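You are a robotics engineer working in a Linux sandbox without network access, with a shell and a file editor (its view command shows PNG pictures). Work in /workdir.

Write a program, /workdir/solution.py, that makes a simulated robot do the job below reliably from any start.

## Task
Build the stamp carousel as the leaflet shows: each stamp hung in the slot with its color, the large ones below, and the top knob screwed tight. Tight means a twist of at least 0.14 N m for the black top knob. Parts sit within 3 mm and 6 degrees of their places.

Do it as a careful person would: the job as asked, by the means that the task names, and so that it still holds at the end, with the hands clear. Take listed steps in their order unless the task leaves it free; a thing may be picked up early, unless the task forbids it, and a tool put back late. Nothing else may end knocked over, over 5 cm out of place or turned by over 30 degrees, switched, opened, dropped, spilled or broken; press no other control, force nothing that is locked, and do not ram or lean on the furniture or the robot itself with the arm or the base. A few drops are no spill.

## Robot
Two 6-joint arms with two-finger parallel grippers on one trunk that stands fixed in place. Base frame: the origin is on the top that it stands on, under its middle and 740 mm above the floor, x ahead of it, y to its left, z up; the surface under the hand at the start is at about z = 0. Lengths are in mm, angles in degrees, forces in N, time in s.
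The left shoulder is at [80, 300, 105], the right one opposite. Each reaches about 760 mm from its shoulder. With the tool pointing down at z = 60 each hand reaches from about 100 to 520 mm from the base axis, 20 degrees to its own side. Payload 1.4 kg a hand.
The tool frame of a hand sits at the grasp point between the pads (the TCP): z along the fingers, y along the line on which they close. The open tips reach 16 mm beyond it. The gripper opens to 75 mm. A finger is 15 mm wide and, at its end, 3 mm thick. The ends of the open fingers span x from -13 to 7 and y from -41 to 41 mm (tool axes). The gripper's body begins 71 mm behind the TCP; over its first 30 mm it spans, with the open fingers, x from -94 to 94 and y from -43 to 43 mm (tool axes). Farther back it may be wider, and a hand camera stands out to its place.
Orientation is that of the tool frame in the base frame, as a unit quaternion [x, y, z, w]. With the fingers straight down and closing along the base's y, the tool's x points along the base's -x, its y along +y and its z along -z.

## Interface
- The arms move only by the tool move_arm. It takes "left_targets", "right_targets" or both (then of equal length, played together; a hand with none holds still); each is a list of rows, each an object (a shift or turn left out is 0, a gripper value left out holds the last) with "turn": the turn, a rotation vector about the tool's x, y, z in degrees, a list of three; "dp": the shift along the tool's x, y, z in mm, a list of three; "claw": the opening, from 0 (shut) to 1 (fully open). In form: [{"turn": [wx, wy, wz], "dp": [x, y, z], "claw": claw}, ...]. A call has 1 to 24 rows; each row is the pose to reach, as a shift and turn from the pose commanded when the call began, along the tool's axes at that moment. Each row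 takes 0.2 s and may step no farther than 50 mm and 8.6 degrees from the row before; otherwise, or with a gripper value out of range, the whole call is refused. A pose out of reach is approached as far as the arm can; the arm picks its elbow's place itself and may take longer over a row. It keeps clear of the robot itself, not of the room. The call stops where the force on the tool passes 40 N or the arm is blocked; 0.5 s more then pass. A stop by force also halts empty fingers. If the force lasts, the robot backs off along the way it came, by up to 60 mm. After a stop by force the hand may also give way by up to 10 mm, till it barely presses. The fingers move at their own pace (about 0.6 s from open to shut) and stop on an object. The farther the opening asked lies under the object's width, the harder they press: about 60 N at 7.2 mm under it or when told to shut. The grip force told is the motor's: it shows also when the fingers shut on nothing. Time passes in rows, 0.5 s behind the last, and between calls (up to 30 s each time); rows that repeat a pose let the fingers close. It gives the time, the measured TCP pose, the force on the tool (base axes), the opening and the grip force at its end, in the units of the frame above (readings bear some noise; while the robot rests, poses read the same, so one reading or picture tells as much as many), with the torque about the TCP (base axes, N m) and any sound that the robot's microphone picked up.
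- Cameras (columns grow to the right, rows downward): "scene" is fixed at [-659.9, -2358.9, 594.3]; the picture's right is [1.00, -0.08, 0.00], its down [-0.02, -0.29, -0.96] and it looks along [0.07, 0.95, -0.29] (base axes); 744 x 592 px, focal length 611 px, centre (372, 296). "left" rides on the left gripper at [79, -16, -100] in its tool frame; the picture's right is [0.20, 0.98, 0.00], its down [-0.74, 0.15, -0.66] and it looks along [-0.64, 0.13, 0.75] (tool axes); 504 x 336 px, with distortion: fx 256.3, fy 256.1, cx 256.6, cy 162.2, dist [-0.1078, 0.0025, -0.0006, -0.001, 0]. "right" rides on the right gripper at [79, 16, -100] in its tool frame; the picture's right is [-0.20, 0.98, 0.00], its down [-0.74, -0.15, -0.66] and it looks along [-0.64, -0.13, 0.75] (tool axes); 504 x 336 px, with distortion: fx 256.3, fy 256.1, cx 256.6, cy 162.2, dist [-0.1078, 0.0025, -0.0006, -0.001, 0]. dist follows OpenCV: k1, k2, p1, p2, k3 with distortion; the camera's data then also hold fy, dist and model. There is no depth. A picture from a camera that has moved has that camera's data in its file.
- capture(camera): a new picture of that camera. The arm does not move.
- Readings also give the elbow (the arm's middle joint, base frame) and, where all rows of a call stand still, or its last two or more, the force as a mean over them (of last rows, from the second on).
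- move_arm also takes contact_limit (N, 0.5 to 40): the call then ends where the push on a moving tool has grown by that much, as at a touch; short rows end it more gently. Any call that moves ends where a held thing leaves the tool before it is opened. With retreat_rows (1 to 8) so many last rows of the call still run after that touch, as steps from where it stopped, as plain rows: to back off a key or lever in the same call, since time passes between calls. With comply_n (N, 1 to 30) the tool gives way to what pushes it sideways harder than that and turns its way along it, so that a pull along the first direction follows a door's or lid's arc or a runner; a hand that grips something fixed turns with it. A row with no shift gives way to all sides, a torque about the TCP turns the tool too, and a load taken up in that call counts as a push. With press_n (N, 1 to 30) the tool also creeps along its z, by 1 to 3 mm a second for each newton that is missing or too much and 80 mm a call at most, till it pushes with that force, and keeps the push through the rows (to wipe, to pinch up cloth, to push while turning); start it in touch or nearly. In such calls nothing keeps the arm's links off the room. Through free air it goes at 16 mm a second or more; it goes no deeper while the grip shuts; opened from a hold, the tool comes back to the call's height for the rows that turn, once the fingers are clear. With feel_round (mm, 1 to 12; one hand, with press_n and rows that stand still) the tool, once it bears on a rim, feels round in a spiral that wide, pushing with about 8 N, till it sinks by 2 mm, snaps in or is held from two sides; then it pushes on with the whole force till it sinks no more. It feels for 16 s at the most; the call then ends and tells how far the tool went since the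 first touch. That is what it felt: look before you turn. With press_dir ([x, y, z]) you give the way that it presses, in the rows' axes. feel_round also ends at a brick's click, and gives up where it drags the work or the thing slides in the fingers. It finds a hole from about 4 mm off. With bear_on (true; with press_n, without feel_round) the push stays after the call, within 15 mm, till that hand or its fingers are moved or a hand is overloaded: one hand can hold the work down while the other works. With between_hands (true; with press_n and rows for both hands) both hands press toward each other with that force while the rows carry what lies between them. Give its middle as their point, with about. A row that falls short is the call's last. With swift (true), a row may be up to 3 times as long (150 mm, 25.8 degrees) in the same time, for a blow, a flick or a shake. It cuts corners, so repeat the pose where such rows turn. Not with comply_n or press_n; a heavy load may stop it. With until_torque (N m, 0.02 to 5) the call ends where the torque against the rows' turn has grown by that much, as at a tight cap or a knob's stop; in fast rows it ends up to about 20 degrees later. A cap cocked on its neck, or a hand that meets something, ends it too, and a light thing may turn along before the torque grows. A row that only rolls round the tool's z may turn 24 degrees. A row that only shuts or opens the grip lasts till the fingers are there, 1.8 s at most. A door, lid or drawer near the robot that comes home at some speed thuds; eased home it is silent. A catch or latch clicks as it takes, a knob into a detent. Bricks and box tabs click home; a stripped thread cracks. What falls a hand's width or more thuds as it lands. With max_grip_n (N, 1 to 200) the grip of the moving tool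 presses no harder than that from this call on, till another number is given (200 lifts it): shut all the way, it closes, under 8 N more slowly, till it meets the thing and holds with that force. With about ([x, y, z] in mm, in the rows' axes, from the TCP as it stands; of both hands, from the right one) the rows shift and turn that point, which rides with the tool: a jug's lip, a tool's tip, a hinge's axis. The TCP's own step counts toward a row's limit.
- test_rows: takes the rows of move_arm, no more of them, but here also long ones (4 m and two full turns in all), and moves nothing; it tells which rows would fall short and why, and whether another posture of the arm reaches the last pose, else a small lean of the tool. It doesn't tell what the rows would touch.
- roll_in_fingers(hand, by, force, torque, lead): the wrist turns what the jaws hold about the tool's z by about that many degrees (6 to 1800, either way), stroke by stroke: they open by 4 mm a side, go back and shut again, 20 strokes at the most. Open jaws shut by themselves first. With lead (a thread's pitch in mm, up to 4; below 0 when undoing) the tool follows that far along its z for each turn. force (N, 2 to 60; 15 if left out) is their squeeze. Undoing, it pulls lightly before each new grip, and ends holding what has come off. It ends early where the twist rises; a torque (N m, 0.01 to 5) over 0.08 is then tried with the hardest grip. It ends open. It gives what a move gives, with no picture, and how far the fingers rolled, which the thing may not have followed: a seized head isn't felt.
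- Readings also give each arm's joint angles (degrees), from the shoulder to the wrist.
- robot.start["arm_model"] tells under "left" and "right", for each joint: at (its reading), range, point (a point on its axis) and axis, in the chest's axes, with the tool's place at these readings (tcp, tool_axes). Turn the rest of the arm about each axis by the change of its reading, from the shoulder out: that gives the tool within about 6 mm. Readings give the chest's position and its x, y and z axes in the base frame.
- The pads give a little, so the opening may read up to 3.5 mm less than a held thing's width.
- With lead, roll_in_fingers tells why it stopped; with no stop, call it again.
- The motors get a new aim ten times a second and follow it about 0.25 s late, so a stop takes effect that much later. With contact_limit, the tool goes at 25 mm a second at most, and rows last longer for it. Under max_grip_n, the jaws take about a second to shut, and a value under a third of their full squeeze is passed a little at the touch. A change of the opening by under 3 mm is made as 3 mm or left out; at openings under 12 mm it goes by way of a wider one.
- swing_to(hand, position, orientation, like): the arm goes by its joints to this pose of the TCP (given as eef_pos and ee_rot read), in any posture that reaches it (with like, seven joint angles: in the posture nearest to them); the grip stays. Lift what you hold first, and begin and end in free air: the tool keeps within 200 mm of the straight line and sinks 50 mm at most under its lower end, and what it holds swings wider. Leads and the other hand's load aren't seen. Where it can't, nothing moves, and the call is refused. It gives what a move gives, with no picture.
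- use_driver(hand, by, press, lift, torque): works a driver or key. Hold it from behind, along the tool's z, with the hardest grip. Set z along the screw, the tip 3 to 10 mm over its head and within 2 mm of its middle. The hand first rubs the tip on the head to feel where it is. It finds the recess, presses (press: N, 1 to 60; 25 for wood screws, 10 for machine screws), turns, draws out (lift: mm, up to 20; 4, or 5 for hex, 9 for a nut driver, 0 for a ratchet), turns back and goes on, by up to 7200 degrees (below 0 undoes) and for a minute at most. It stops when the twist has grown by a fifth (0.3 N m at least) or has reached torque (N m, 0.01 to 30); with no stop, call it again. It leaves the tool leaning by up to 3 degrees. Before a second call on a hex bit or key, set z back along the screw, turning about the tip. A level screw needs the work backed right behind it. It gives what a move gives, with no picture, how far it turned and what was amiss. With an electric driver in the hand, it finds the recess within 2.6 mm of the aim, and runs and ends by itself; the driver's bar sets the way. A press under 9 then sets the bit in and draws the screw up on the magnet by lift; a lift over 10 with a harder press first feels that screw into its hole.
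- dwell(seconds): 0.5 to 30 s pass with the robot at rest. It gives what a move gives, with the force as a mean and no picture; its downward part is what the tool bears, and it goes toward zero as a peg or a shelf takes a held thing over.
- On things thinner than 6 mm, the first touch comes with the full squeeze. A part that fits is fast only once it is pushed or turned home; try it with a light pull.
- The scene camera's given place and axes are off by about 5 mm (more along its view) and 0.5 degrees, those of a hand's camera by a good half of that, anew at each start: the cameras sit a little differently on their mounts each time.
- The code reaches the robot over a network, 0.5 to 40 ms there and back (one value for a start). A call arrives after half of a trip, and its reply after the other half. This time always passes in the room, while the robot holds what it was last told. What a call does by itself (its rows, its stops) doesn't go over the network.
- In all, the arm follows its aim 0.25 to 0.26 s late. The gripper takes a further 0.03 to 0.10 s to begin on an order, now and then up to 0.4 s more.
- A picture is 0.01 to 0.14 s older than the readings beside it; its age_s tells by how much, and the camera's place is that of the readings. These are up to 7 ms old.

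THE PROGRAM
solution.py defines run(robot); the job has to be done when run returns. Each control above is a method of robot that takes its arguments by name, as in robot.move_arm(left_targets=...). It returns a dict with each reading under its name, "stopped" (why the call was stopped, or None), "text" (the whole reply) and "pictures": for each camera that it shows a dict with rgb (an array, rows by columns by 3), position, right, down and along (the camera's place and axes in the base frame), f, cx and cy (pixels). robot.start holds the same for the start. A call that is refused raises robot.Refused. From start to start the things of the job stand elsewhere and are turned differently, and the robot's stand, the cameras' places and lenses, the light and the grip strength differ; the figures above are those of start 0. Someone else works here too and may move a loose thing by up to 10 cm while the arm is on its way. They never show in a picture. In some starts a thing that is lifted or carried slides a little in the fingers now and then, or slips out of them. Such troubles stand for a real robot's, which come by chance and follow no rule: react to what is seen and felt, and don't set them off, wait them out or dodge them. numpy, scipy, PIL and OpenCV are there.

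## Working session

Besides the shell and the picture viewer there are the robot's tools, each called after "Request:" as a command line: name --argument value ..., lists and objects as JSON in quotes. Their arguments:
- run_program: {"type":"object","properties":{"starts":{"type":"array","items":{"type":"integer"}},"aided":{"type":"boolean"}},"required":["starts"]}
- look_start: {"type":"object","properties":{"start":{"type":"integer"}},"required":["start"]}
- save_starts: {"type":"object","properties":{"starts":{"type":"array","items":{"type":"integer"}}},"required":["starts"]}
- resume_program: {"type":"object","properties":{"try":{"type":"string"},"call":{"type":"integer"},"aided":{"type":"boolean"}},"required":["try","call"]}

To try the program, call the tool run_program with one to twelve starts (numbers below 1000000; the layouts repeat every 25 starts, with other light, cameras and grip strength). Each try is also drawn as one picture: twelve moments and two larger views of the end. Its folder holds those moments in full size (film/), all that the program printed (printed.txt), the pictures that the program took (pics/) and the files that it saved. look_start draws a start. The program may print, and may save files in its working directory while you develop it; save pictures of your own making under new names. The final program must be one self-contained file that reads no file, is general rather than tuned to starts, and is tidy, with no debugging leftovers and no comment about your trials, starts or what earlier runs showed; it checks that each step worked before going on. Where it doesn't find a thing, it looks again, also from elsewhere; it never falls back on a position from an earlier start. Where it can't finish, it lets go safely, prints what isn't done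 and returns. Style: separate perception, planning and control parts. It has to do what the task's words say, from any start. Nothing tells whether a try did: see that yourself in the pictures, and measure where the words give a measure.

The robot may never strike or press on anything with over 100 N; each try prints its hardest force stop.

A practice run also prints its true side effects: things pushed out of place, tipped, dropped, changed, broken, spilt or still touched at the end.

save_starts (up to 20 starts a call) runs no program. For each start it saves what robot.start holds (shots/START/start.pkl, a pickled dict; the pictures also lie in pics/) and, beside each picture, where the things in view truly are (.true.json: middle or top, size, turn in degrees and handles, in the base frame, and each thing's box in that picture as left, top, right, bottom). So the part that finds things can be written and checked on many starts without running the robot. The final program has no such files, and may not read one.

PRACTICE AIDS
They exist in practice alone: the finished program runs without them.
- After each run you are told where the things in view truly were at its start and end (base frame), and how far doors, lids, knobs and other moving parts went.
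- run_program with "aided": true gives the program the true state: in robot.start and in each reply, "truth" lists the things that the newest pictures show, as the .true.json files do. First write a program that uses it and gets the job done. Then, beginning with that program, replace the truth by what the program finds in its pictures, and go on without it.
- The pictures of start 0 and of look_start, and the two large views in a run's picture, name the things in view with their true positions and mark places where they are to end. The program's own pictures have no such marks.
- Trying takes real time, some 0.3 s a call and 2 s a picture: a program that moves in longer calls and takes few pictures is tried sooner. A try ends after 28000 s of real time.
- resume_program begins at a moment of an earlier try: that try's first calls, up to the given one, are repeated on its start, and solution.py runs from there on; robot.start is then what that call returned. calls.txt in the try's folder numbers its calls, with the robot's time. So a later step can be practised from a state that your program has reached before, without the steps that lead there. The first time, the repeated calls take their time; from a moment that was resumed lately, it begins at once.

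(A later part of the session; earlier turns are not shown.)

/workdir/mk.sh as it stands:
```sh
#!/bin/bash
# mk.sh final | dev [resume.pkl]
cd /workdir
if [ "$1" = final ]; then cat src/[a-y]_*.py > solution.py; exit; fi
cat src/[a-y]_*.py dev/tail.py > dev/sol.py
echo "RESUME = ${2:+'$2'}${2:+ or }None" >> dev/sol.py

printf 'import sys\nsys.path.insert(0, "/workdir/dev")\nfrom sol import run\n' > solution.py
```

Request:
run_program --starts '[712,713,714,715,716,717,718,719,720,721,722,723]' --aided false

```text
start 712: the program ran to its end; ended at 1900 s after 938 calls; force stops 0; side effects: none; picture: runs/073_start712/film.png
truly, at the start (base frame, mm): long wooden sleeve middle [500.0, 153.0, 33.0], turned 14.0 degrees; large stamp wheel middle [356.0, 382.0, 15.0], turned -5.0 degrees; large red stamp middle [235.0, 226.0, 32.0], turned -107.0 degrees; large yellow stamp middle [149.0, 32.0, 32.0], turned -24.0 degrees; large purple stamp middle [165.0, 317.0, 32.0], turned -8.0 degrees; large green stamp middle [212.0, 420.0, 32.0], turned -94.0 degrees; large pink stamp middle [269.0, 563.0, 32.0], turned 17.0 degrees; large orange stamp middle [454.0, 37.0, 32.0], turned -57.0 degrees; short wooden sleeve middle [299.0, 236.0, 23.0], turned -169.0 degrees; small stamp wheel middle [414.0, -107.0, 15.0], turned -130.0 degrees; small black stamp middle [262.0, -112.0, 29.0], turned 142.0 degrees; small orange stamp middle [213.0, 151.0, 29.0], turned -104.0 degrees; small green stamp middle [215.0, 78.0, 29.0], turned 29.0 degrees; small blue stamp middle [97.0, -149.0, 29.0], turned 74.0 degrees; small yellow stamp middle [136.0, 189.0, 29.0], turned 73.0 degrees; brass collar middle [227.0, 477.0, 4.0], turned 148.0 degrees
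truly, at the end (base frame, mm): large stamp wheel middle [335.0, 140.0, 98.0], turned -106.0 degrees; large red stamp middle [316.0, 73.0, 75.0], turned -16.0 degrees; large blue stamp middle [368.0, 79.0, 75.0], turned 27.0 degrees; large yellow stamp middle [401.0, 121.0, 75.0], turned 72.0 degrees; large pink stamp middle [301.0, 200.0, 75.0], turned -150.0 degrees; large teal stamp middle [268.0, 158.0, 75.0], turned -106.0 degrees; large orange stamp middle [274.0, 105.0, 75.0], turned -61.0 degrees; small stamp wheel middle [335.0, 140.0, 173.0], turned 6.0 degrees; small black stamp middle [385.0, 146.0, 153.0], turned 95.0 degrees; small orange stamp middle [355.0, 187.0, 153.0], turned 157.0 degrees; small green stamp middle [304.0, 183.0, 153.0], turned -145.0 degrees; small red stamp middle [282.0, 135.0, 153.0], turned -85.0 degrees; small blue stamp middle [313.0, 94.0, 153.0], turned -22.0 degrees; small yellow stamp middle [364.0, 99.0, 153.0], turned 34.0 degrees; brass collar middle [335.0, 140.0, 192.0], turned 69.0 degrees; black top knob middle [335.0, 140.0, 212.0], turned 29.0 degrees
Trying again: the fingers missed the large wheel.
Trying again: the large wheel is not where it was.
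Trying again: the hand would come too near the robot's body.
Trying again: the hand would come too near the robot's body.
The carousel is built and its knob is tight.

start 713: the program ran to its end; ended at 2038 s after 1013 calls; force stops 0; side effects: none; picture: runs/073_start713/film.png
truly, at the start (base frame, mm): long wooden sleeve middle [503.0, 43.0, 33.0], turned -139.0 degrees; large stamp wheel middle [451.0, 404.0, 15.0], turned -133.0 degrees; large red stamp middle [270.0, 259.0, 32.0], turned -5.0 degrees; large blue stamp middle [166.0, 293.0, 32.0], turned 101.0 degrees; large purple stamp middle [241.0, 494.0, 32.0], turned -119.0 degrees; large green stamp middle [137.0, -9.0, 32.0], turned 123.0 degrees; large pink stamp middle [248.0, 164.0, 32.0], turned 155.0 degrees; large teal stamp middle [458.0, 181.0, 32.0], turned 101.0 degrees; large orange stamp middle [314.0, 196.0, 32.0], turned 44.0 degrees; short wooden sleeve middle [423.0, 12.0, 23.0], turned -9.0 degrees; small stamp wheel middle [405.0, -244.0, 15.0], turned -102.0 degrees; small black stamp middle [211.0, 108.0, 29.0], turned 63.0 degrees; small orange stamp middle [270.0, -135.0, 29.0], turned 145.0 degrees; small green stamp middle [200.0, -214.0, 29.0], turned 107.0 degrees; small red stamp middle [276.0, -66.0, 29.0], turned 84.0 degrees; small blue stamp middle [136.0, 49.0, 29.0], turned -154.0 degrees
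truly, at the end (base frame, mm): long wooden sleeve middle [335.0, 40.0, 51.0], turned -121.0 degrees; large stamp wheel middle [335.0, 41.0, 98.0], turned 5.0 degrees; large red stamp middle [404.0, 47.0, 75.0], turned 95.0 degrees; large blue stamp middle [380.0, 93.0, 75.0], turned 139.0 degrees; large yellow stamp middle [330.0, 111.0, 75.0], turned -175.0 degrees; large purple stamp middle [281.0, 86.0, 75.0], turned -131.0 degrees; large green stamp middle [265.0, 36.0, 75.0], turned -85.0 degrees; large pink stamp middle [289.0, -12.0, 75.0], turned -40.0 degrees; large teal stamp middle [341.0, -28.0, 75.0], turned 4.0 degrees; large orange stamp middle [387.0, -4.0, 75.0], turned 50.0 degrees; short wooden sleeve middle [335.0, 41.0, 136.0], turned 21.0 degrees; small stamp wheel middle [334.0, 41.0, 173.0], turned 150.0 degrees; small black stamp middle [289.0, 67.0, 153.0], turned -119.0 degrees; small orange stamp middle [290.0, 15.0, 153.0], turned -60.0 degrees; small green stamp middle [334.0, -10.0, 153.0], turned 2.0 degrees; small red stamp middle [378.0, 15.0, 153.0], turned 61.0 degrees
Trying again: stopped in row 5 (left hand): the held thing left the tool; the commanded pose is now the measured one.
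Trying again: row 1 (row 1: the arm would meet the robot's body; short by 6.0 mm and 2.0 degrees).
The carousel is built and its knob is tight.

start 714: the program ran to its end; ended at 2070 s after 1011 calls; force stops 0; side effects: none; picture: runs/073_start714/film.png
truly, at the start (base frame, mm): long wooden sleeve middle [246.0, 126.0, 33.0], turned -109.0 degrees; large stamp wheel middle [391.0, 299.0, 15.0], turned -47.0 degrees; large red stamp middle [218.0, 245.0, 32.0], turned -170.0 degrees; large blue stamp middle [214.0, 506.0, 32.0], turned 30.0 degrees; large yellow stamp middle [165.0, 146.0, 32.0], turned -77.0 degrees; large purple stamp middle [121.0, 71.0, 32.0], turned 108.0 degrees; large green stamp middle [143.0, 318.0, 32.0], turned 53.0 degrees; large pink stamp middle [241.0, 71.0, 32.0], turned 83.0 degrees; large teal stamp middle [203.0, -94.0, 32.0], turned 111.0 degrees; large orange stamp middle [442.0, 127.0, 32.0], turned -86.0 degrees; short wooden sleeve middle [212.0, -263.0, 23.0], turned -20.0 degrees; small stamp wheel middle [394.0, -192.0, 15.0], turned -32.0 degrees; small green stamp middle [159.0, -319.0, 29.0], turned 121.0 degrees; small red stamp middle [152.0, 14.0, 29.0], turned -111.0 degrees; small blue stamp middle [518.0, 32.0, 29.0], turned -141.0 degrees; small yellow stamp middle [267.0, -296.0, 29.0], turned -171.0 degrees
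truly, at the end (base frame, mm): large stamp wheel middle [333.0, 40.0, 98.0], turned 42.0 degrees; large red stamp middle [383.0, 87.0, 75.0], turned 134.0 degrees; large blue stamp middle [335.0, 110.0, 75.0], turned 177.0 degrees; large yellow stamp middle [284.0, 92.0, 75.0], turned -138.0 degrees; large purple stamp middle [264.0, 44.0, 75.0], turned -92.0 degrees; large pink stamp middle [330.0, -29.0, 75.0], turned -1.0 degrees; large teal stamp middle [380.0, -10.0, 75.0], turned 43.0 degrees; large orange stamp middle [402.0, 38.0, 75.0], turned 87.0 degrees; short wooden sleeve middle [333.0, 40.0, 136.0], turned 65.0 degrees; small stamp wheel middle [333.0, 40.0, 173.0], turned 26.0 degrees; small black stamp middle [379.0, 62.0, 153.0], turned 113.0 degrees; small orange stamp middle [337.0, 92.0, 153.0], turned 175.0 degrees; small green stamp middle [290.0, 69.0, 153.0], turned -125.0 degrees; small red stamp middle [285.0, 18.0, 153.0], turned -64.0 degrees; small blue stamp middle [330.0, -11.0, 153.0], turned -6.0 degrees; small yellow stamp middle [374.0, 11.0, 153.0], turned 55.0 degrees
Trying again: the hand would come too near the robot's body.
Trying again: the hand would come too near the robot's body.
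Trying again: the fingers did not get round the small black stamp.
Trying again: the hand would come too near the robot's body.
Trying again: the hand would come too near the robot's body.
The carousel is built and its knob is tight.

start 715: the program ran to its end; ended at 1727 s after 866 calls; force stops 0; side effects: none; picture: runs/073_start715/film.png
truly, at the start (base frame, mm): long wooden sleeve middle [428.0, 232.0, 33.0], turned -110.0 degrees; large stamp wheel middle [424.0, 383.0, 15.0], turned -69.0 degrees; large red stamp middle [423.0, 534.0, 32.0], turned 167.0 degrees; large blue stamp middle [180.0, 438.0, 32.0], turned -118.0 degrees; large yellow stamp middle [121.0, 129.0, 32.0], turned 168.0 degrees; large green stamp middle [283.0, 534.0, 32.0], turned 177.0 degrees; large teal stamp middle [307.0, 23.0, 32.0], turned 2.0 degrees; large orange stamp middle [470.0, 109.0, 32.0], turned -166.0 degrees; short wooden sleeve middle [484.0, 175.0, 23.0], turned 96.0 degrees; small stamp wheel middle [448.0, -123.0, 15.0], turned 84.0 degrees; small black stamp middle [90.0, -134.0, 29.0], turned 169.0 degrees; small orange stamp middle [187.0, 110.0, 29.0], turned 141.0 degrees; small green stamp middle [170.0, 165.0, 29.0], turned -3.0 degrees; small red stamp middle [388.0, 4.0, 29.0], turned -105.0 degrees; small blue stamp middle [196.0, -169.0, 29.0], turned 168.0 degrees; small yellow stamp middle [118.0, 11.0, 29.0], turned 21.0 degrees
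truly, at the end (base frame, mm): long wooden sleeve middle [335.0, 140.0, 51.0], turned -137.0 degrees; large stamp wheel middle [334.0, 140.0, 98.0], turned -40.0 degrees; large red stamp middle [386.0, 95.0, 75.0], turned 51.0 degrees; large blue stamp middle [403.0, 147.0, 75.0], turned 95.0 degrees; large yellow stamp middle [379.0, 193.0, 75.0], turned 140.0 degrees; large purple stamp middle [329.0, 210.0, 75.0], turned -174.0 degrees; large green stamp middle [281.0, 185.0, 75.0], turned -130.0 degrees; large pink stamp middle [265.0, 134.0, 75.0], turned -84.0 degrees; large teal stamp middle [290.0, 87.0, 75.0], turned -41.0 degrees; large orange stamp middle [339.0, 72.0, 75.0], turned 6.0 degrees; short wooden sleeve middle [334.0, 141.0, 136.0], turned 141.0 degrees; small stamp wheel middle [335.0, 140.0, 173.0], turned 145.0 degrees; small black stamp middle [292.0, 170.0, 153.0], turned -127.0 degrees; small orange stamp middle [288.0, 119.0, 153.0], turned -64.0 degrees; small green stamp middle [331.0, 90.0, 153.0], turned -3.0 degrees; small red stamp middle [376.0, 111.0, 153.0], turned -123.0 degrees
Trying again: stopped in row 7 (left hand): the held thing left the tool; the commanded pose is now the measured one.
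Trying again: the large purple stamp faces another way.
Trying again: the small black stamp faces another way.
The carousel is built and its knob is tight.

start 716: the program ran to its end; ended at 1839 s after 928 calls; force stops 0; side effects: none; picture: runs/073_start716/film.png
truly, at the start (base frame, mm): long wooden sleeve middle [422.0, 130.0, 33.0], turned 171.0 degrees; large stamp wheel middle [409.0, 291.0, 15.0], turned -81.0 degrees; large red stamp middle [214.0, 41.0, 32.0], turned -37.0 degrees; large blue stamp middle [275.0, 475.0, 32.0], turned 84.0 degrees; large yellow stamp middle [150.0, 178.0, 32.0], turned -46.0 degrees; large purple stamp middle [220.0, 480.0, 32.0], turned -61.0 degrees; large green stamp middle [122.0, 124.0, 32.0], turned -13.0 degrees; large pink stamp middle [224.0, 285.0, 32.0], turned 130.0 degrees; large teal stamp middle [137.0, -20.0, 32.0], turned 90.0 degrees; large orange stamp middle [270.0, 399.0, 32.0], turned -53.0 degrees; short wooden sleeve middle [518.0, 91.0, 23.0], turned -111.0 degrees; small stamp wheel middle [418.0, -193.0, 15.0], turned 70.0 degrees; small black stamp middle [235.0, -42.0, 29.0], turned 101.0 degrees; small orange stamp middle [369.0, -61.0, 29.0], turned -50.0 degrees; small green stamp middle [465.0, -18.0, 29.0], turned -164.0 degrees; small blue stamp middle [142.0, -90.0, 29.0], turned 4.0 degrees
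truly, at the end (base frame, mm): large stamp wheel middle [335.0, 40.0, 98.0], turned 94.0 degrees; large red stamp middle [330.0, 111.0, 75.0], turned -176.0 degrees; large blue stamp middle [282.0, 87.0, 75.0], turned -131.0 degrees; large yellow stamp middle [266.0, 37.0, 75.0], turned -87.0 degrees; large purple stamp middle [289.0, -12.0, 75.0], turned -41.0 degrees; large green stamp middle [339.0, -28.0, 75.0], turned 3.0 degrees; large pink stamp middle [387.0, -5.0, 75.0], turned 48.0 degrees; short wooden sleeve middle [335.0, 39.0, 136.0], turned -118.0 degrees; small stamp wheel middle [335.0, 40.0, 173.0], turned 27.0 degrees; small black stamp middle [380.0, 64.0, 153.0], turned 119.0 degrees; small orange stamp middle [338.0, 92.0, 153.0], turned 177.0 degrees; small green stamp middle [291.0, 67.0, 153.0], turned -122.0 degrees; small red stamp middle [289.0, 16.0, 153.0], turned -62.0 degrees; small blue stamp middle [333.0, -12.0, 153.0], turned -3.0 degrees; small yellow stamp middle [379.0, 11.0, 153.0], turned 58.0 degrees; brass collar middle [335.0, 40.0, 192.0], turned 20.0 degrees
Trying again: the large yellow stamp faces another way.
Trying again: the large yellow stamp faces another way.
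Trying again: the fingers missed the collar.
Trying again: the collar is not where it was.
The carousel is built and its knob is tight.

start 717: the program ran to its end; ended at 1916 s after 946 calls; force stops 0; side effects: none; picture: runs/073_start717/film.png
truly, at the start (base frame, mm): long wooden sleeve middle [456.0, -45.0, 33.0], turned 65.0 degrees; large stamp wheel middle [384.0, 153.0, 15.0], turned -90.0 degrees; large blue stamp middle [242.0, 276.0, 32.0], turned 24.0 degrees; large yellow stamp middle [455.0, 356.0, 32.0], turned -108.0 degrees; large purple stamp middle [189.0, 204.0, 32.0], turned 103.0 degrees; large green stamp middle [420.0, 32.0, 32.0], turned -174.0 degrees; large pink stamp middle [137.0, 9.0, 32.0], turned -162.0 degrees; large teal stamp middle [362.0, -203.0, 32.0], turned -150.0 degrees; large orange stamp middle [120.0, -62.0, 32.0], turned 81.0 degrees; short wooden sleeve middle [492.0, 4.0, 23.0], turned 19.0 degrees; small stamp wheel middle [424.0, -313.0, 15.0], turned 180.0 degrees; small black stamp middle [226.0, -366.0, 29.0], turned -178.0 degrees; small orange stamp middle [428.0, -146.0, 29.0], turned -29.0 degrees; small green stamp middle [154.0, -247.0, 29.0], turned -16.0 degrees; small red stamp middle [396.0, -422.0, 29.0], turned 154.0 degrees; small yellow stamp middle [262.0, -213.0, 29.0], turned -135.0 degrees
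truly, at the end (base frame, mm): long wooden sleeve middle [335.0, -59.0, 51.0], turned 41.0 degrees; large stamp wheel middle [334.0, -60.0, 98.0], turned -180.0 degrees; large red stamp middle [265.0, -60.0, 75.0], turned -89.0 degrees; large blue stamp middle [285.0, -108.0, 75.0], turned -45.0 degrees; large yellow stamp middle [333.0, -129.0, 75.0], turned 2.0 degrees; large purple stamp middle [383.0, -108.0, 75.0], turned 46.0 degrees; large green stamp middle [403.0, -59.0, 75.0], turned 91.0 degrees; large pink stamp middle [383.0, -11.0, 75.0], turned 135.0 degrees; large teal stamp middle [335.0, 10.0, 75.0], turned 180.0 degrees; large orange stamp middle [284.0, -11.0, 75.0], turned -136.0 degrees; short wooden sleeve middle [335.0, -60.0, 136.0], turned -16.0 degrees; small stamp wheel middle [334.0, -60.0, 173.0], turned 156.0 degrees; small black stamp middle [287.0, -40.0, 153.0], turned -114.0 degrees; small orange stamp middle [293.0, -91.0, 153.0], turned -53.0 degrees; small green stamp middle [339.0, -111.0, 153.0], turned 9.0 degrees; small red stamp middle [381.0, -81.0, 153.0], turned 66.0 degrees
Trying again: the large green stamp faces another way.
Trying again: the large green stamp faces another way.
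Trying again: stopped in row 6 (left hand): the held thing left the tool; the commanded pose is now the measured one.
Trying again: the small orange stamp faces another way.
Trying again: the hand would come too near the robot's body.
Trying again: the hand would come too near the robot's body.
The carousel is built and its knob is tight.

start 718: the program ran to its end; ended at 1808 s after 907 calls; force stops 0; side effects: none; picture: runs/073_start718/film.png
truly, at the start (base frame, mm): long wooden sleeve middle [494.0, -18.0, 33.0], turned 83.0 degrees; large stamp wheel middle [446.0, 266.0, 15.0], turned -65.0 degrees; large red stamp middle [226.0, 216.0, 32.0], turned -119.0 degrees; large blue stamp middle [281.0, 469.0, 32.0], turned 15.0 degrees; large yellow stamp middle [139.0, 10.0, 32.0], turned 31.0 degrees; large purple stamp middle [447.0, 118.0, 32.0], turned -7.0 degrees; large green stamp middle [197.0, 380.0, 32.0], turned -59.0 degrees; large pink stamp middle [220.0, 128.0, 32.0], turned -105.0 degrees; large teal stamp middle [147.0, 156.0, 32.0], turned -119.0 degrees; large orange stamp middle [269.0, 373.0, 32.0], turned -60.0 degrees; short wooden sleeve middle [394.0, -92.0, 23.0], turned -11.0 degrees; small stamp wheel middle [420.0, -254.0, 15.0], turned -86.0 degrees; small black stamp middle [460.0, 31.0, 29.0], turned -150.0 degrees; small orange stamp middle [175.0, -227.0, 29.0], turned -6.0 degrees; small green stamp middle [156.0, -277.0, 29.0], turned -104.0 degrees; small blue stamp middle [334.0, -148.0, 29.0], turned 38.0 degrees
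truly, at the end (base frame, mm): large stamp wheel middle [334.0, 40.0, 98.0], turned 151.0 degrees; large red stamp middle [274.0, 74.0, 75.0], turned -119.0 degrees; large blue stamp middle [268.0, 20.0, 75.0], turned -74.0 degrees; large yellow stamp middle [300.0, -20.0, 75.0], turned -29.0 degrees; large purple stamp middle [353.0, -27.0, 75.0], turned 15.0 degrees; large green stamp middle [395.0, 7.0, 75.0], turned 63.0 degrees; large pink stamp middle [401.0, 59.0, 75.0], turned 106.0 degrees; large orange stamp middle [315.0, 107.0, 75.0], turned -162.0 degrees; small stamp wheel middle [334.0, 40.0, 173.0], turned 127.0 degrees; small black stamp middle [302.0, 80.0, 153.0], turned -143.0 degrees; small orange stamp middle [284.0, 33.0, 153.0], turned -83.0 degrees; small green stamp middle [315.0, -7.0, 153.0], turned -23.0 degrees; small red stamp middle [366.0, 0.0, 153.0], turned 37.0 degrees; small yellow stamp middle [354.0, 88.0, 153.0], turned 158.0 degrees; brass collar middle [334.0, 41.0, 192.0], turned 44.0 degrees; black top knob middle [335.0, 40.0, 212.0], turned 145.0 degrees
Trying again: the small blue stamp faces another way.
Trying again: the small blue stamp faces another way.
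Trying again: the small blue stamp faces another way.
Trying again: the small blue stamp faces another way.
Trying again: the small green stamp did not come down to the table.
The carousel is built and its knob is tight.

start 719: the program ran to its end; ended at 1901 s after 979 calls; force stops 0; side effects: none; picture: runs/073_start719/film.png
truly, at the start (base frame, mm): long wooden sleeve middle [458.0, 78.0, 33.0], turned 61.0 degrees; large stamp wheel middle [447.0, 285.0, 15.0], turned 174.0 degrees; large red stamp middle [442.0, 149.0, 32.0], turned 136.0 degrees; large blue stamp middle [348.0, 107.0, 32.0], turned 122.0 degrees; large yellow stamp middle [266.0, -157.0, 32.0], turned -5.0 degrees; large purple stamp middle [294.0, 123.0, 32.0], turned -82.0 degrees; large green stamp middle [280.0, 276.0, 32.0], turned 40.0 degrees; large teal stamp middle [391.0, 48.0, 32.0], turned -133.0 degrees; large orange stamp middle [207.0, 280.0, 32.0], turned 174.0 degrees; short wooden sleeve middle [132.0, -46.0, 23.0], turned -117.0 degrees; small stamp wheel middle [412.0, -345.0, 15.0], turned -71.0 degrees; small black stamp middle [226.0, -316.0, 29.0], turned 120.0 degrees; small red stamp middle [453.0, -79.0, 29.0], turned 97.0 degrees; small blue stamp middle [461.0, -31.0, 29.0], turned -51.0 degrees; small yellow stamp middle [379.0, -223.0, 29.0], turned 156.0 degrees; binder front cover middle [465.0, -496.0, 16.0], turned 0.0 degrees
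truly, at the end (base frame, mm): large stamp wheel middle [335.0, -58.0, 98.0], turned -125.0 degrees; large red stamp middle [295.0, -115.0, 75.0], turned -34.0 degrees; large blue stamp middle [348.0, -126.0, 75.0], turned 9.0 degrees; large yellow stamp middle [392.0, -96.0, 75.0], turned 56.0 degrees; large purple stamp middle [403.0, -46.0, 75.0], turned 101.0 degrees; large pink stamp middle [323.0, 10.0, 75.0], turned -170.0 degrees; large teal stamp middle [277.0, -20.0, 75.0], turned -125.0 degrees; large orange stamp middle [267.0, -70.0, 75.0], turned -79.0 degrees; short wooden sleeve middle [335.0, -58.0, 136.0], turned -121.0 degrees; small stamp wheel middle [335.0, -57.0, 173.0], turned 163.0 degrees; small black stamp middle [285.0, -43.0, 153.0], turned -107.0 degrees; small orange stamp middle [298.0, -93.0, 153.0], turned -45.0 degrees; small green stamp middle [347.0, -107.0, 153.0], turned 14.0 degrees; small red stamp middle [386.0, -72.0, 153.0], turned 71.0 degrees; small blue stamp middle [372.0, -21.0, 153.0], turned 134.0 degrees; small yellow stamp middle [323.0, -8.0, 153.0], turned -166.0 degrees
Trying again: the fingers did not get round the large green stamp.
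Trying again: the large teal stamp is not where it was.
The carousel is built and its knob is tight.

start 720: the program ran to its end; ended at 1453 s after 614 calls; force stops 0; side effects: none; picture: runs/073_start720/film.png
truly, at the start (base frame, mm): long wooden sleeve middle [493.0, -46.0, 33.0], turned -76.0 degrees; large stamp wheel middle [421.0, 227.0, 15.0], turned -14.0 degrees; large blue stamp middle [362.0, 399.0, 32.0], turned -59.0 degrees; large yellow stamp middle [272.0, 303.0, 32.0], turned -138.0 degrees; large purple stamp middle [230.0, 139.0, 32.0], turned -84.0 degrees; large pink stamp middle [376.0, 479.0, 32.0], turned -13.0 degrees; large teal stamp middle [185.0, 227.0, 32.0], turned 72.0 degrees; large orange stamp middle [177.0, 418.0, 32.0], turned 142.0 degrees; short wooden sleeve middle [440.0, -5.0, 23.0], turned 113.0 degrees; small stamp wheel middle [445.0, -218.0, 15.0], turned -76.0 degrees; small black stamp middle [199.0, -245.0, 29.0], turned 6.0 degrees; small orange stamp middle [157.0, 133.0, 29.0], turned 136.0 degrees; small green stamp middle [474.0, 86.0, 29.0], turned 127.0 degrees; small red stamp middle [224.0, 12.0, 29.0], turned 7.0 degrees; small blue stamp middle [186.0, -205.0, 29.0], turned 154.0 degrees; small yellow stamp middle [150.0, -53.0, 29.0], turned -97.0 degrees
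truly, at the end (base frame, mm): long wooden sleeve middle [334.0, 40.0, 51.0], turned -39.0 degrees; large stamp wheel middle [421.0, 227.0, 15.0], turned -14.0 degrees; large red stamp middle [146.0, 296.0, 32.0], turned -74.0 degrees; large blue stamp middle [362.0, 399.0, 32.0], turned -59.0 degrees; large yellow stamp middle [272.0, 303.0, 32.0], turned -138.0 degrees; large purple stamp middle [230.0, 139.0, 32.0], turned -84.0 degrees; large green stamp middle [211.0, 352.0, 32.0], turned 82.0 degrees; large pink stamp middle [376.0, 479.0, 32.0], turned -13.0 degrees; large teal stamp middle [185.0, 227.0, 32.0], turned 72.0 degrees; large orange stamp middle [177.0, 418.0, 32.0], turned 142.0 degrees; small stamp wheel middle [445.0, -218.0, 15.0], turned -76.0 degrees; small black stamp middle [199.0, -245.0, 29.0], turned 6.0 degrees; small orange stamp middle [157.0, 133.0, 29.0], turned 136.0 degrees; small green stamp middle [344.0, 575.0, 29.0], turned -172.0 degrees; small red stamp middle [224.0, 12.0, 29.0], turned 7.0 degrees; small blue stamp middle [186.0, -205.0, 29.0], turned 154.0 degrees
Trying again: the long sleeve is not where it was.
Trying again: the long sleeve is not where it was.
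Trying again: the long sleeve is not where it was.
Trying again: the long sleeve was not found.
Trying again: the long sleeve was not found.
Stopping: the long sleeve could not be fitted.
Not done: large wheel not fitted, small wheel not fitted, knob not fitted, collar not fitted, small green stamp not fitted, long sleeve not fitted, large teal stamp not fitted, small black stamp not fitted, large green stamp not fitted, short sleeve not fitted, large yellow stamp not fitted, large blue stamp not fitted, small blue stamp not fitted, large pink stamp not fitted, small red stamp not fitted, large purple stamp not fitted, small orange stamp not fitted, large orange stamp not fitted, small yellow stamp not fitted, large red stamp not fitted, knob not tight.

start 721: the program ran to its end; ended at 1595 s after 828 calls; force stops 0; side effects: none; picture: runs/073_start721/film.png
truly, at the start (base frame, mm): long wooden sleeve middle [162.0, 76.0, 33.0], turned -43.0 degrees; large stamp wheel middle [450.0, 75.0, 15.0], turned -70.0 degrees; large red stamp middle [484.0, -98.0, 32.0], turned -23.0 degrees; large purple stamp middle [178.0, -5.0, 32.0], turned 88.0 degrees; large green stamp middle [304.0, 100.0, 32.0], turned -96.0 degrees; large pink stamp middle [400.0, 247.0, 32.0], turned -27.0 degrees; large teal stamp middle [349.0, -260.0, 32.0], turned 98.0 degrees; short wooden sleeve middle [238.0, -295.0, 23.0], turned -119.0 degrees; small stamp wheel middle [515.0, -464.0, 15.0], turned -94.0 degrees; small black stamp middle [205.0, -365.0, 29.0], turned -102.0 degrees; small orange stamp middle [311.0, -362.0, 29.0], turned -6.0 degrees; small green stamp middle [164.0, -192.0, 29.0], turned -14.0 degrees; small red stamp middle [477.0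, -166.0, 29.0], turned 10.0 degrees; small yellow stamp middle [299.0, -506.0, 29.0], turned -126.0 degrees; black top knob middle [255.0, -347.0, 15.0], turned 61.0 degrees; carousel foot middle [335.0, -160.0, 104.0], turned -90.0 degrees
truly, at the end (base frame, mm): long wooden sleeve middle [331.0, -160.0, 51.0], turned -81.0 degrees; large stamp wheel middle [330.0, -160.0, 98.0], turned -86.0 degrees; large red stamp middle [337.0, -229.0, 75.0], turned 5.0 degrees; large blue stamp middle [384.0, -205.0, 75.0], turned 49.0 degrees; large yellow stamp middle [399.0, -156.0, 75.0], turned 94.0 degrees; large purple stamp middle [377.0, -108.0, 75.0], turned 141.0 degrees; large green stamp middle [325.0, -91.0, 75.0], turned -175.0 degrees; large pink stamp middle [278.0, -115.0, 75.0], turned -130.0 degrees; large teal stamp middle [262.0, -165.0, 75.0], turned -86.0 degrees; large orange stamp middle [286.0, -213.0, 75.0], turned -40.0 degrees; short wooden sleeve middle [331.0, -160.0, 136.0], turned -113.0 degrees; small stamp wheel middle [331.0, -160.0, 173.0], turned 13.0 degrees; small black stamp middle [380.0, -148.0, 153.0], turned 103.0 degrees; small orange stamp middle [346.0, -112.0, 153.0], turned 164.0 degrees; small green stamp middle [296.0, -124.0, 153.0], turned -137.0 degrees; small red stamp middle [281.0, -173.0, 153.0], turned -77.0 degrees
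Trying again: the small orange stamp faces another way.
The carousel is built and its knob is tight.

start 722: the program ran to its end; ended at 2057 s after 1034 calls; force stops 0; side effects: none; picture: runs/073_start722/film.png
truly, at the start (base frame, mm): long wooden sleeve middle [491.0, 51.0, 33.0], turned -157.0 degrees; large stamp wheel middle [450.0, 475.0, 15.0], turned -70.0 degrees; large red stamp middle [175.0, 524.0, 32.0], turned -144.0 degrees; large blue stamp middle [292.0, 466.0, 32.0], turned -36.0 degrees; large yellow stamp middle [286.0, 585.0, 32.0], turned -124.0 degrees; large purple stamp middle [217.0, 455.0, 32.0], turned -14.0 degrees; large green stamp middle [295.0, 359.0, 32.0], turned 84.0 degrees; large pink stamp middle [238.0, 526.0, 32.0], turned 14.0 degrees; large teal stamp middle [119.0, 644.0, 32.0], turned -140.0 degrees; large orange stamp middle [24.0, 443.0, 32.0], turned 106.0 degrees; small stamp wheel middle [363.0, -8.0, 15.0], turned 178.0 degrees; small black stamp middle [142.0, 171.0, 29.0], turned -150.0 degrees; small orange stamp middle [501.0, 285.0, 29.0], turned -116.0 degrees; small green stamp middle [154.0, 374.0, 29.0], turned 96.0 degrees; small blue stamp middle [445.0, 263.0, 29.0], turned 71.0 degrees; small yellow stamp middle [451.0, 105.0, 29.0], turned -142.0 degrees
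truly, at the end (base frame, mm): long wooden sleeve middle [332.0, 244.0, 51.0], turned -139.0 degrees; large stamp wheel middle [333.0, 243.0, 98.0], turned -106.0 degrees; large red stamp middle [314.0, 176.0, 75.0], turned -15.0 degrees; large blue stamp middle [367.0, 183.0, 75.0], turned 28.0 degrees; large yellow stamp middle [400.0, 224.0, 75.0], turned 74.0 degrees; large purple stamp middle [393.0, 277.0, 75.0], turned 119.0 degrees; large pink stamp middle [298.0, 303.0, 75.0], turned -151.0 degrees; large teal stamp middle [267.0, 263.0, 75.0], turned -105.0 degrees; large orange stamp middle [272.0, 210.0, 75.0], turned -61.0 degrees; short wooden sleeve middle [333.0, 243.0, 136.0], turned 131.0 degrees; small stamp wheel middle [332.0, 243.0, 173.0], turned 173.0 degrees; small black stamp middle [281.0, 249.0, 153.0], turned -98.0 degrees; small orange stamp middle [301.0, 202.0, 153.0], turned -36.0 degrees; small green stamp middle [353.0, 196.0, 153.0], turned 23.0 degrees; small red stamp middle [383.0, 237.0, 153.0], turned 83.0 degrees; small blue stamp middle [363.0, 283.0, 153.0], turned 144.0 degrees
Trying again: the hand would come too near the robot's body.
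Trying again: the hand would come too near the robot's body.
Trying again: the hand would come too near the robot's body.
Trying again: the large orange stamp is not where it was.
Trying again: the large orange stamp is not where it was.
Trying again: row 6 (row 6: the arm would meet the robot's body; short by 4.0 mm and 0.0 degrees).
Trying again: the hand would come too near the robot's body.
Trying again: the hand would come too near the robot's body.
Trying again: row 6 (row 6: the arm would meet the robot's body; short by 5.0 mm and 0.0 degrees).
Trying again: the hand would come too near the robot's body.
Trying again: row 5 (row 5: the arm would meet the robot's body; short by 5.0 mm and 0.0 degrees).
Trying again: the hand would come too near the robot's body.
Trying again: the hand would come too near the robot's body.
The carousel is built and its knob is tight.

start 723: the program ran to its end; ended at 2208 s after 1113 calls; force stops 0; side effects: none; picture: runs/073_start723/film.png
truly, at the start (base frame, mm): long wooden sleeve middle [325.0, -161.0, 33.0], turned -18.0 degrees; large stamp wheel middle [457.0, 261.0, 15.0], turned -84.0 degrees; large blue stamp middle [356.0, 117.0, 32.0], turned 155.0 degrees; large yellow stamp middle [450.0, -81.0, 32.0], turned -155.0 degrees; large purple stamp middle [414.0, 422.0, 32.0], turned 74.0 degrees; large teal stamp middle [142.0, 43.0, 32.0], turned 125.0 degrees; large orange stamp middle [251.0, 344.0, 32.0], turned 94.0 degrees; short wooden sleeve middle [273.0, 107.0, 23.0], turned 10.0 degrees; small stamp wheel middle [447.0, -251.0, 15.0], turned -74.0 degrees; small black stamp middle [61.0, -68.0, 29.0], turned -130.0 degrees; small orange stamp middle [247.0, -140.0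, 29.0], turned -107.0 degrees; small green stamp middle [327.0, -103.0, 29.0], turned 136.0 degrees; small red stamp middle [476.0, -2.0, 29.0], turned 100.0 degrees; small blue stamp middle [446.0, 55.0, 29.0], turned -3.0 degrees; small yellow stamp middle [219.0, -272.0, 29.0], turned -47.0 degrees; brass collar middle [222.0, 271.0, 4.0], turned 162.0 degrees
truly, at the end (base frame, mm): large stamp wheel middle [335.0, -7.0, 98.0], turned 148.0 degrees; large red stamp middle [276.0, 30.0, 75.0], turned -123.0 degrees; large yellow stamp middle [297.0, -66.0, 75.0], turned -32.0 degrees; large purple stamp middle [350.0, -75.0, 75.0], turned 12.0 degrees; large green stamp middle [393.0, -43.0, 75.0], turned 59.0 degrees; large pink stamp middle [402.0, 8.0, 75.0], turned 103.0 degrees; large orange stamp middle [320.0, 60.0, 75.0], turned -168.0 degrees; short wooden sleeve middle [335.0, -7.0, 136.0], turned 2.0 degrees; small stamp wheel middle [334.0, -6.0, 173.0], turned -171.0 degrees; small black stamp middle [283.0, -16.0, 153.0], turned -81.0 degrees; small orange stamp middle [315.0, -55.0, 153.0], turned -21.0 degrees; small green stamp middle [368.0, -46.0, 153.0], turned 39.0 degrees; small red stamp middle [385.0, 2.0, 153.0], turned 100.0 degrees; small blue stamp middle [353.0, 42.0, 153.0], turned 161.0 degrees; small yellow stamp middle [301.0, 33.0, 153.0], turned -140.0 degrees; brass collar middle [335.0, -7.0, 192.0], turned 44.0 degrees
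Trying again: the place is not free.
Trying again: the large wheel is not where it was.
Trying again: the hand would come too near the robot's body.
Trying again: the hand would come too near the robot's body.
Trying again: the hand would come too near the robot's body.
Trying again: the hand would come too near the robot's body.
Trying again: the hand would come too near the robot's body.
The carousel is built and its knob is tight.
```

```bash
cd /workdir; ls runs/073_start720/pics/*.png | wc -l; grep -n "" runs/073_start720/calls.txt | sed -n '90,200p' | cut -c1-110 | grep -n "capture" | head -40; head -3 runs/073_start720/calls.txt
```

```text
186
2:91:91 195.4 s capture
4:93:93 204.8 s capture
6:95:95 207.1 s capture
8:97:97 211.4 s capture
10:99:99 213.7 s capture
14:103:103 222.3 s capture
16:105:105 224.6 s capture
20:109:109 234.6 s capture
25:114:114 240.9 s capture
28:117:117 247.4 s capture
32:121:121 257.7 s capture
36:125:125 268.1 s capture
40:129:129 278.4 s capture
44:133:133 288.2 s capture
51:140:140 303.2 s capture
55:144:144 313.1 s capture
59:148:148 323.5 s capture
63:152:152 333.7 s capture
67:156:156 344.1 s capture
74:163:163 358.4 s capture
78:167:167 368.6 s capture
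85:174:174 383.8 s capture
89:178:178 393.7 s capture
93:182:182 404.1 s capture
100:189:189 418.9 s capture
104:193:193 428.9 s capture
111:200:200 443.2 s capture
1 1.2 s swing_to
2 3.3 s move_arm
3 4.0 s swing_to
```

View /workdir/runs/073_start720/film.png

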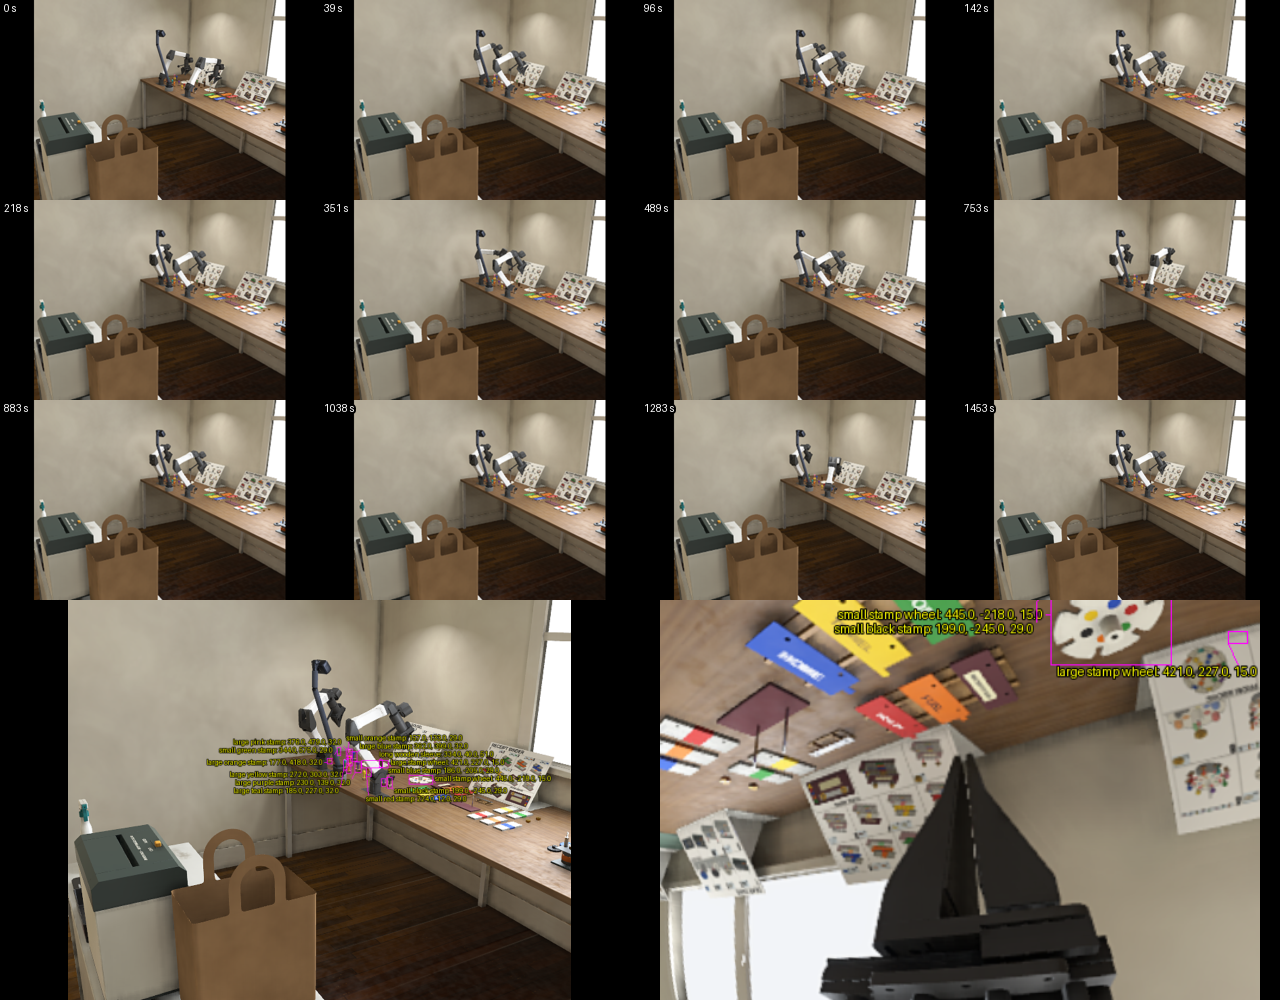

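```bash
cd /workdir; ./mk.sh dev; sed -n '60,135p' runs/073_start720/calls.txt | awk '{printf "%s:%s:%s ", $1,$2,substr($4,1,4)}'; echo 170 > dev/UNTIL
```

```text
60:121.9:capt 61:123.8:move 62:123.9:capt 63:126.6:move 64:126.6:capt 65:130.5:move 66:130.6:capt 67:133.1:move 68:133.1:capt 69:136.4:move 70:136.4:capt 71:142.3:move 72:143.1:swin 73:147.4:move 74:147.4:capt 75:149.5:move 76:149.5:capt 77:151.5:move 78:156.8:move 79:156.8:capt 80:160.5:move 81:160.5:capt 82:162.4:move 83:162.4:capt 84:167.5:move 85:168.3:swin 86:171.8:move 87:171.8:capt 88:193.5:move 89:193.5:capt 90:195.4:move 91:195.4:capt 92:204.8:move 93:204.8:capt 94:207.1:move 95:207.1:capt 96:211.4:move 97:211.4:capt 98:213.7:move 99:213.7:capt 100:218.2:move 101:218.9:swin 102:222.3:move 103:222.3:capt 104:224.6:move 105:224.6:capt 106:228.9:move 107:231.4:move 108:234.6:move 109:234.6:capt 110:234.7:test 111:237.4:move 112:239.1:move 113:240.9:move 114:240.9:capt 115:242.1:move 116:247.4:move 117:247.4:capt 118:249.9:move 119:254.7:move 120:257.6:move 121:257.7:capt 122:260.2:move 123:265.1:move 124:268.0:move 125:268.1:capt 126:270.8:move 127:275.5:move 128:278.4:move 129:278.4:capt 130:280.8:move 131:285.3:move 132:288.2:move 133:288.2:capt 134:290.8:move 135:295.7:move 
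```

Request:
run_program --starts '[720]' --aided true

```text
start 720: the program ran to its end; ended at 352 s after 174 calls; force stops 0; side effects: none; picture: runs/074_start720/film.png
truly, at the start (base frame, mm): long wooden sleeve middle [493.0, -46.0, 33.0], turned -76.0 degrees; large stamp wheel middle [421.0, 227.0, 15.0], turned -14.0 degrees; large blue stamp middle [362.0, 399.0, 32.0], turned -59.0 degrees; large yellow stamp middle [272.0, 303.0, 32.0], turned -138.0 degrees; large purple stamp middle [230.0, 139.0, 32.0], turned -84.0 degrees; large pink stamp middle [376.0, 479.0, 32.0], turned -13.0 degrees; large teal stamp middle [185.0, 227.0, 32.0], turned 72.0 degrees; large orange stamp middle [177.0, 418.0, 32.0], turned 142.0 degrees; short wooden sleeve middle [440.0, -5.0, 23.0], turned 113.0 degrees; small stamp wheel middle [445.0, -218.0, 15.0], turned -76.0 degrees; small black stamp middle [199.0, -245.0, 29.0], turned 6.0 degrees; small orange stamp middle [157.0, 133.0, 29.0], turned 136.0 degrees; small green stamp middle [474.0, 86.0, 29.0], turned 127.0 degrees; small red stamp middle [224.0, 12.0, 29.0], turned 7.0 degrees; small blue stamp middle [186.0, -205.0, 29.0], turned 154.0 degrees; small yellow stamp middle [150.0, -53.0, 29.0], turned -97.0 degrees
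truly, at the end (base frame, mm): long wooden sleeve middle [335.0, 40.0, 51.0], turned -39.0 degrees; large stamp wheel middle [335.0, 40.0, 98.0], turned -49.0 degrees; large red stamp middle [146.0, 296.0, 32.0], turned -74.0 degrees; large blue stamp middle [362.0, 399.0, 32.0], turned -59.0 degrees; large yellow stamp middle [272.0, 303.0, 32.0], turned -138.0 degrees; large purple stamp middle [230.0, 139.0, 32.0], turned -84.0 degrees; large green stamp middle [211.0, 352.0, 32.0], turned 82.0 degrees; large pink stamp middle [376.0, 479.0, 32.0], turned -13.0 degrees; large teal stamp middle [185.0, 227.0, 32.0], turned 72.0 degrees; large orange stamp middle [177.0, 418.0, 32.0], turned 142.0 degrees; short wooden sleeve middle [205.0, 523.0, 23.0], turned -143.0 degrees; small stamp wheel middle [445.0, -218.0, 15.0], turned -76.0 degrees; small black stamp middle [199.0, -245.0, 29.0], turned 6.0 degrees; small orange stamp middle [157.0, 133.0, 29.0], turned 136.0 degrees; small green stamp middle [474.0, 86.0, 29.0], turned 127.0 degrees; small blue stamp middle [186.0, -205.0, 29.0], turned 154.0 degrees
calls 174 pics 50 clock 352 real 118 cpu 35
```

```bash
cd /workdir; paste <(awk '{print $1,$2,$4}' runs/073_start720/calls.txt) <(awk '{print $2,$4}' runs/074_start720/calls.txt) | awk 'NR<=110 && (NR%4==1 || $3!=$5)' | head -50 | column -c 200; cut -c1-900 runs/074_start720/trace.txt | head -32; cat runs/073_start720/pics/117_*.json
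```

```text
[87 p30 173s] round 32 ['left', 'right'] [('large wheel', array([411.4, 221.4])), ('small wheel', array([ 430. , -225.6])), ('foot', array([323.2,  35.1]))]
[87 p30 173s]   discover 32 0.7 ['large stamp', 'small stamp'] [array([372., 476.]), array([135., -56.]), array([ 267., -419.])]
[87 p30 173s]   close look [372.  476.1  30. ]
[91 p31 193s]   close look [372.  476.1  30. ]
[93 p32 195s]   discover 34 0.7 [] []
[93 p32 195s]   discover 34 0.58 [] []
[93 p32 195s] SURVEY large wheel[412. 222.]-15/0.0 small wheel[ 431. -225.]-17/0.0 foot[323.  35.]-1/0.0 collar[411. -77.]3/0.0 small green stamp[463.  79.]124/3.8 knob[ 287. -138.]0/0.0 small black stamp[ 183. -249.]4/0.6 large teal stamp[176. 225.]71/0.1 short sleeve[428. -11.]2/0.0 long sleeve[481. -53.]-7/0.0 large orange stamp[171. 416.]140/0.5 large green stamp[203. 349.]81/0.2 small red stamp[212.   9.]4/0.6 large purple stamp[219. 136.]-87/0.5 large blue stamp[355. 395.]-62/2.2 small blue stamp[ 171. -208.]152/0.0 large yellow stamp[264. 299.]-137/0.3 small orange stamp[146. 131.]135/1.6 large red stamp[138. 293.]-75/0.3 large pink stamp[370. 475.]-14/6.7 small yellow stamp[137. -56.]-94/0.1 []
[93 p32 195s] TAKE left long sleeve cost 0.7 tilt 60 way 0 ang 0.0 [480.9 -53.2   0. ]
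[98 p33 210s]   seen sup 0.92 n 108 x1 [-0.1  1.7  1.8  0.   0.  -0.3] label 0.0
[101 p33 215s]   width 20.8
[103 p34 216s]   held True sup 0.97 n 106 x1 [-0.5 -0.3  1.  -0.9 -0.1  0.1] label 0.0 
[103 p34 216s] POST left long sleeve cost 0.5 tilt 59 way 0 ang 0.0 [ 0.  0. 18.]
[106 p35 223s]   held True sup 0.91 n 107 x1 [-0.1 -0.   0.  -0.4  0.  -0.6] label 0.0 
[108 p35 230s]   tapped in [ -1.9   1.1 198.8]
[111 p35 235s]   caught True [ -2.3   0.  198.3]
[116 p35 251s]   lowered [-1.6  0.2 19.5] 18.0
[117 p36 251s]   held True sup 0.98 n 107 x1 [ 0.4 -0.3 -0.  -0.4 -0.4  1.4] label 0.0 
[117 p36 251s]   release at [-1.1  0.2 19.4]
[119 p37 252s]   threaded True sup 0.99 n 160 x1 [-1.   0.3 19.3]
[120 p37 255s] TAKE left short sleeve cost 4.5 tilt 25 way 0 ang 0.0 [427.5 -10.9   0. ]
[124 p38 266s]   seen sup 0.82 n 120 x1 [0.2 0.2 0.5 0.  0.  3.6] label 0.0
[127 p38 270s]   width 20.6
[129 p39 272s]   held True sup 0.93 n 75 x1 [-0.3  0.4  2.  -0.8 -0.7 -0.6] label 0.0 
[129 p39 272s] TABLE left short sleeve cost 4.5 tilt 24 way 0 ang 0.0 [200.  520.2   0. ]
[131 p40 279s]   held True sup 0.92 n 75 x1 [-0.1  0.2  0.2 -0.  -0.1 -0.6] label 0.0 
[134 p40 283s]   release at [-124.   484.7    1.2]
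[137 p41 287s]   seen sup 0.85 n 113 x1 [ 0.8  1.1  0.4  0.   0.  -1.6] label 0.0
[138 p41 288s] TAKE left large wheel cost 3.0 tilt 46 way 0 ang 0.0 [411.5 221.6   0. ]
[142 p42 295s]   seen sup 0.96 n 253 x1 [-0.1 -0.2  0.3  0.   0.  -0. ] label 0.0
[145 p42 300s]   width 23.1
[147 p43 302s]   held True sup 0.97 n 273 x1 [-0.4  0.1  0.1 -0.2 -0.1  0.1] label 0.0 
[147 p43 302s] POST left large wheel cost 2.8 tilt 46 way 0 ang 0.0 [ 0.   0.  96.9]bash: column: command not found
cat: 'runs/073_start720/pics/117_*.json': No such file or directory
```

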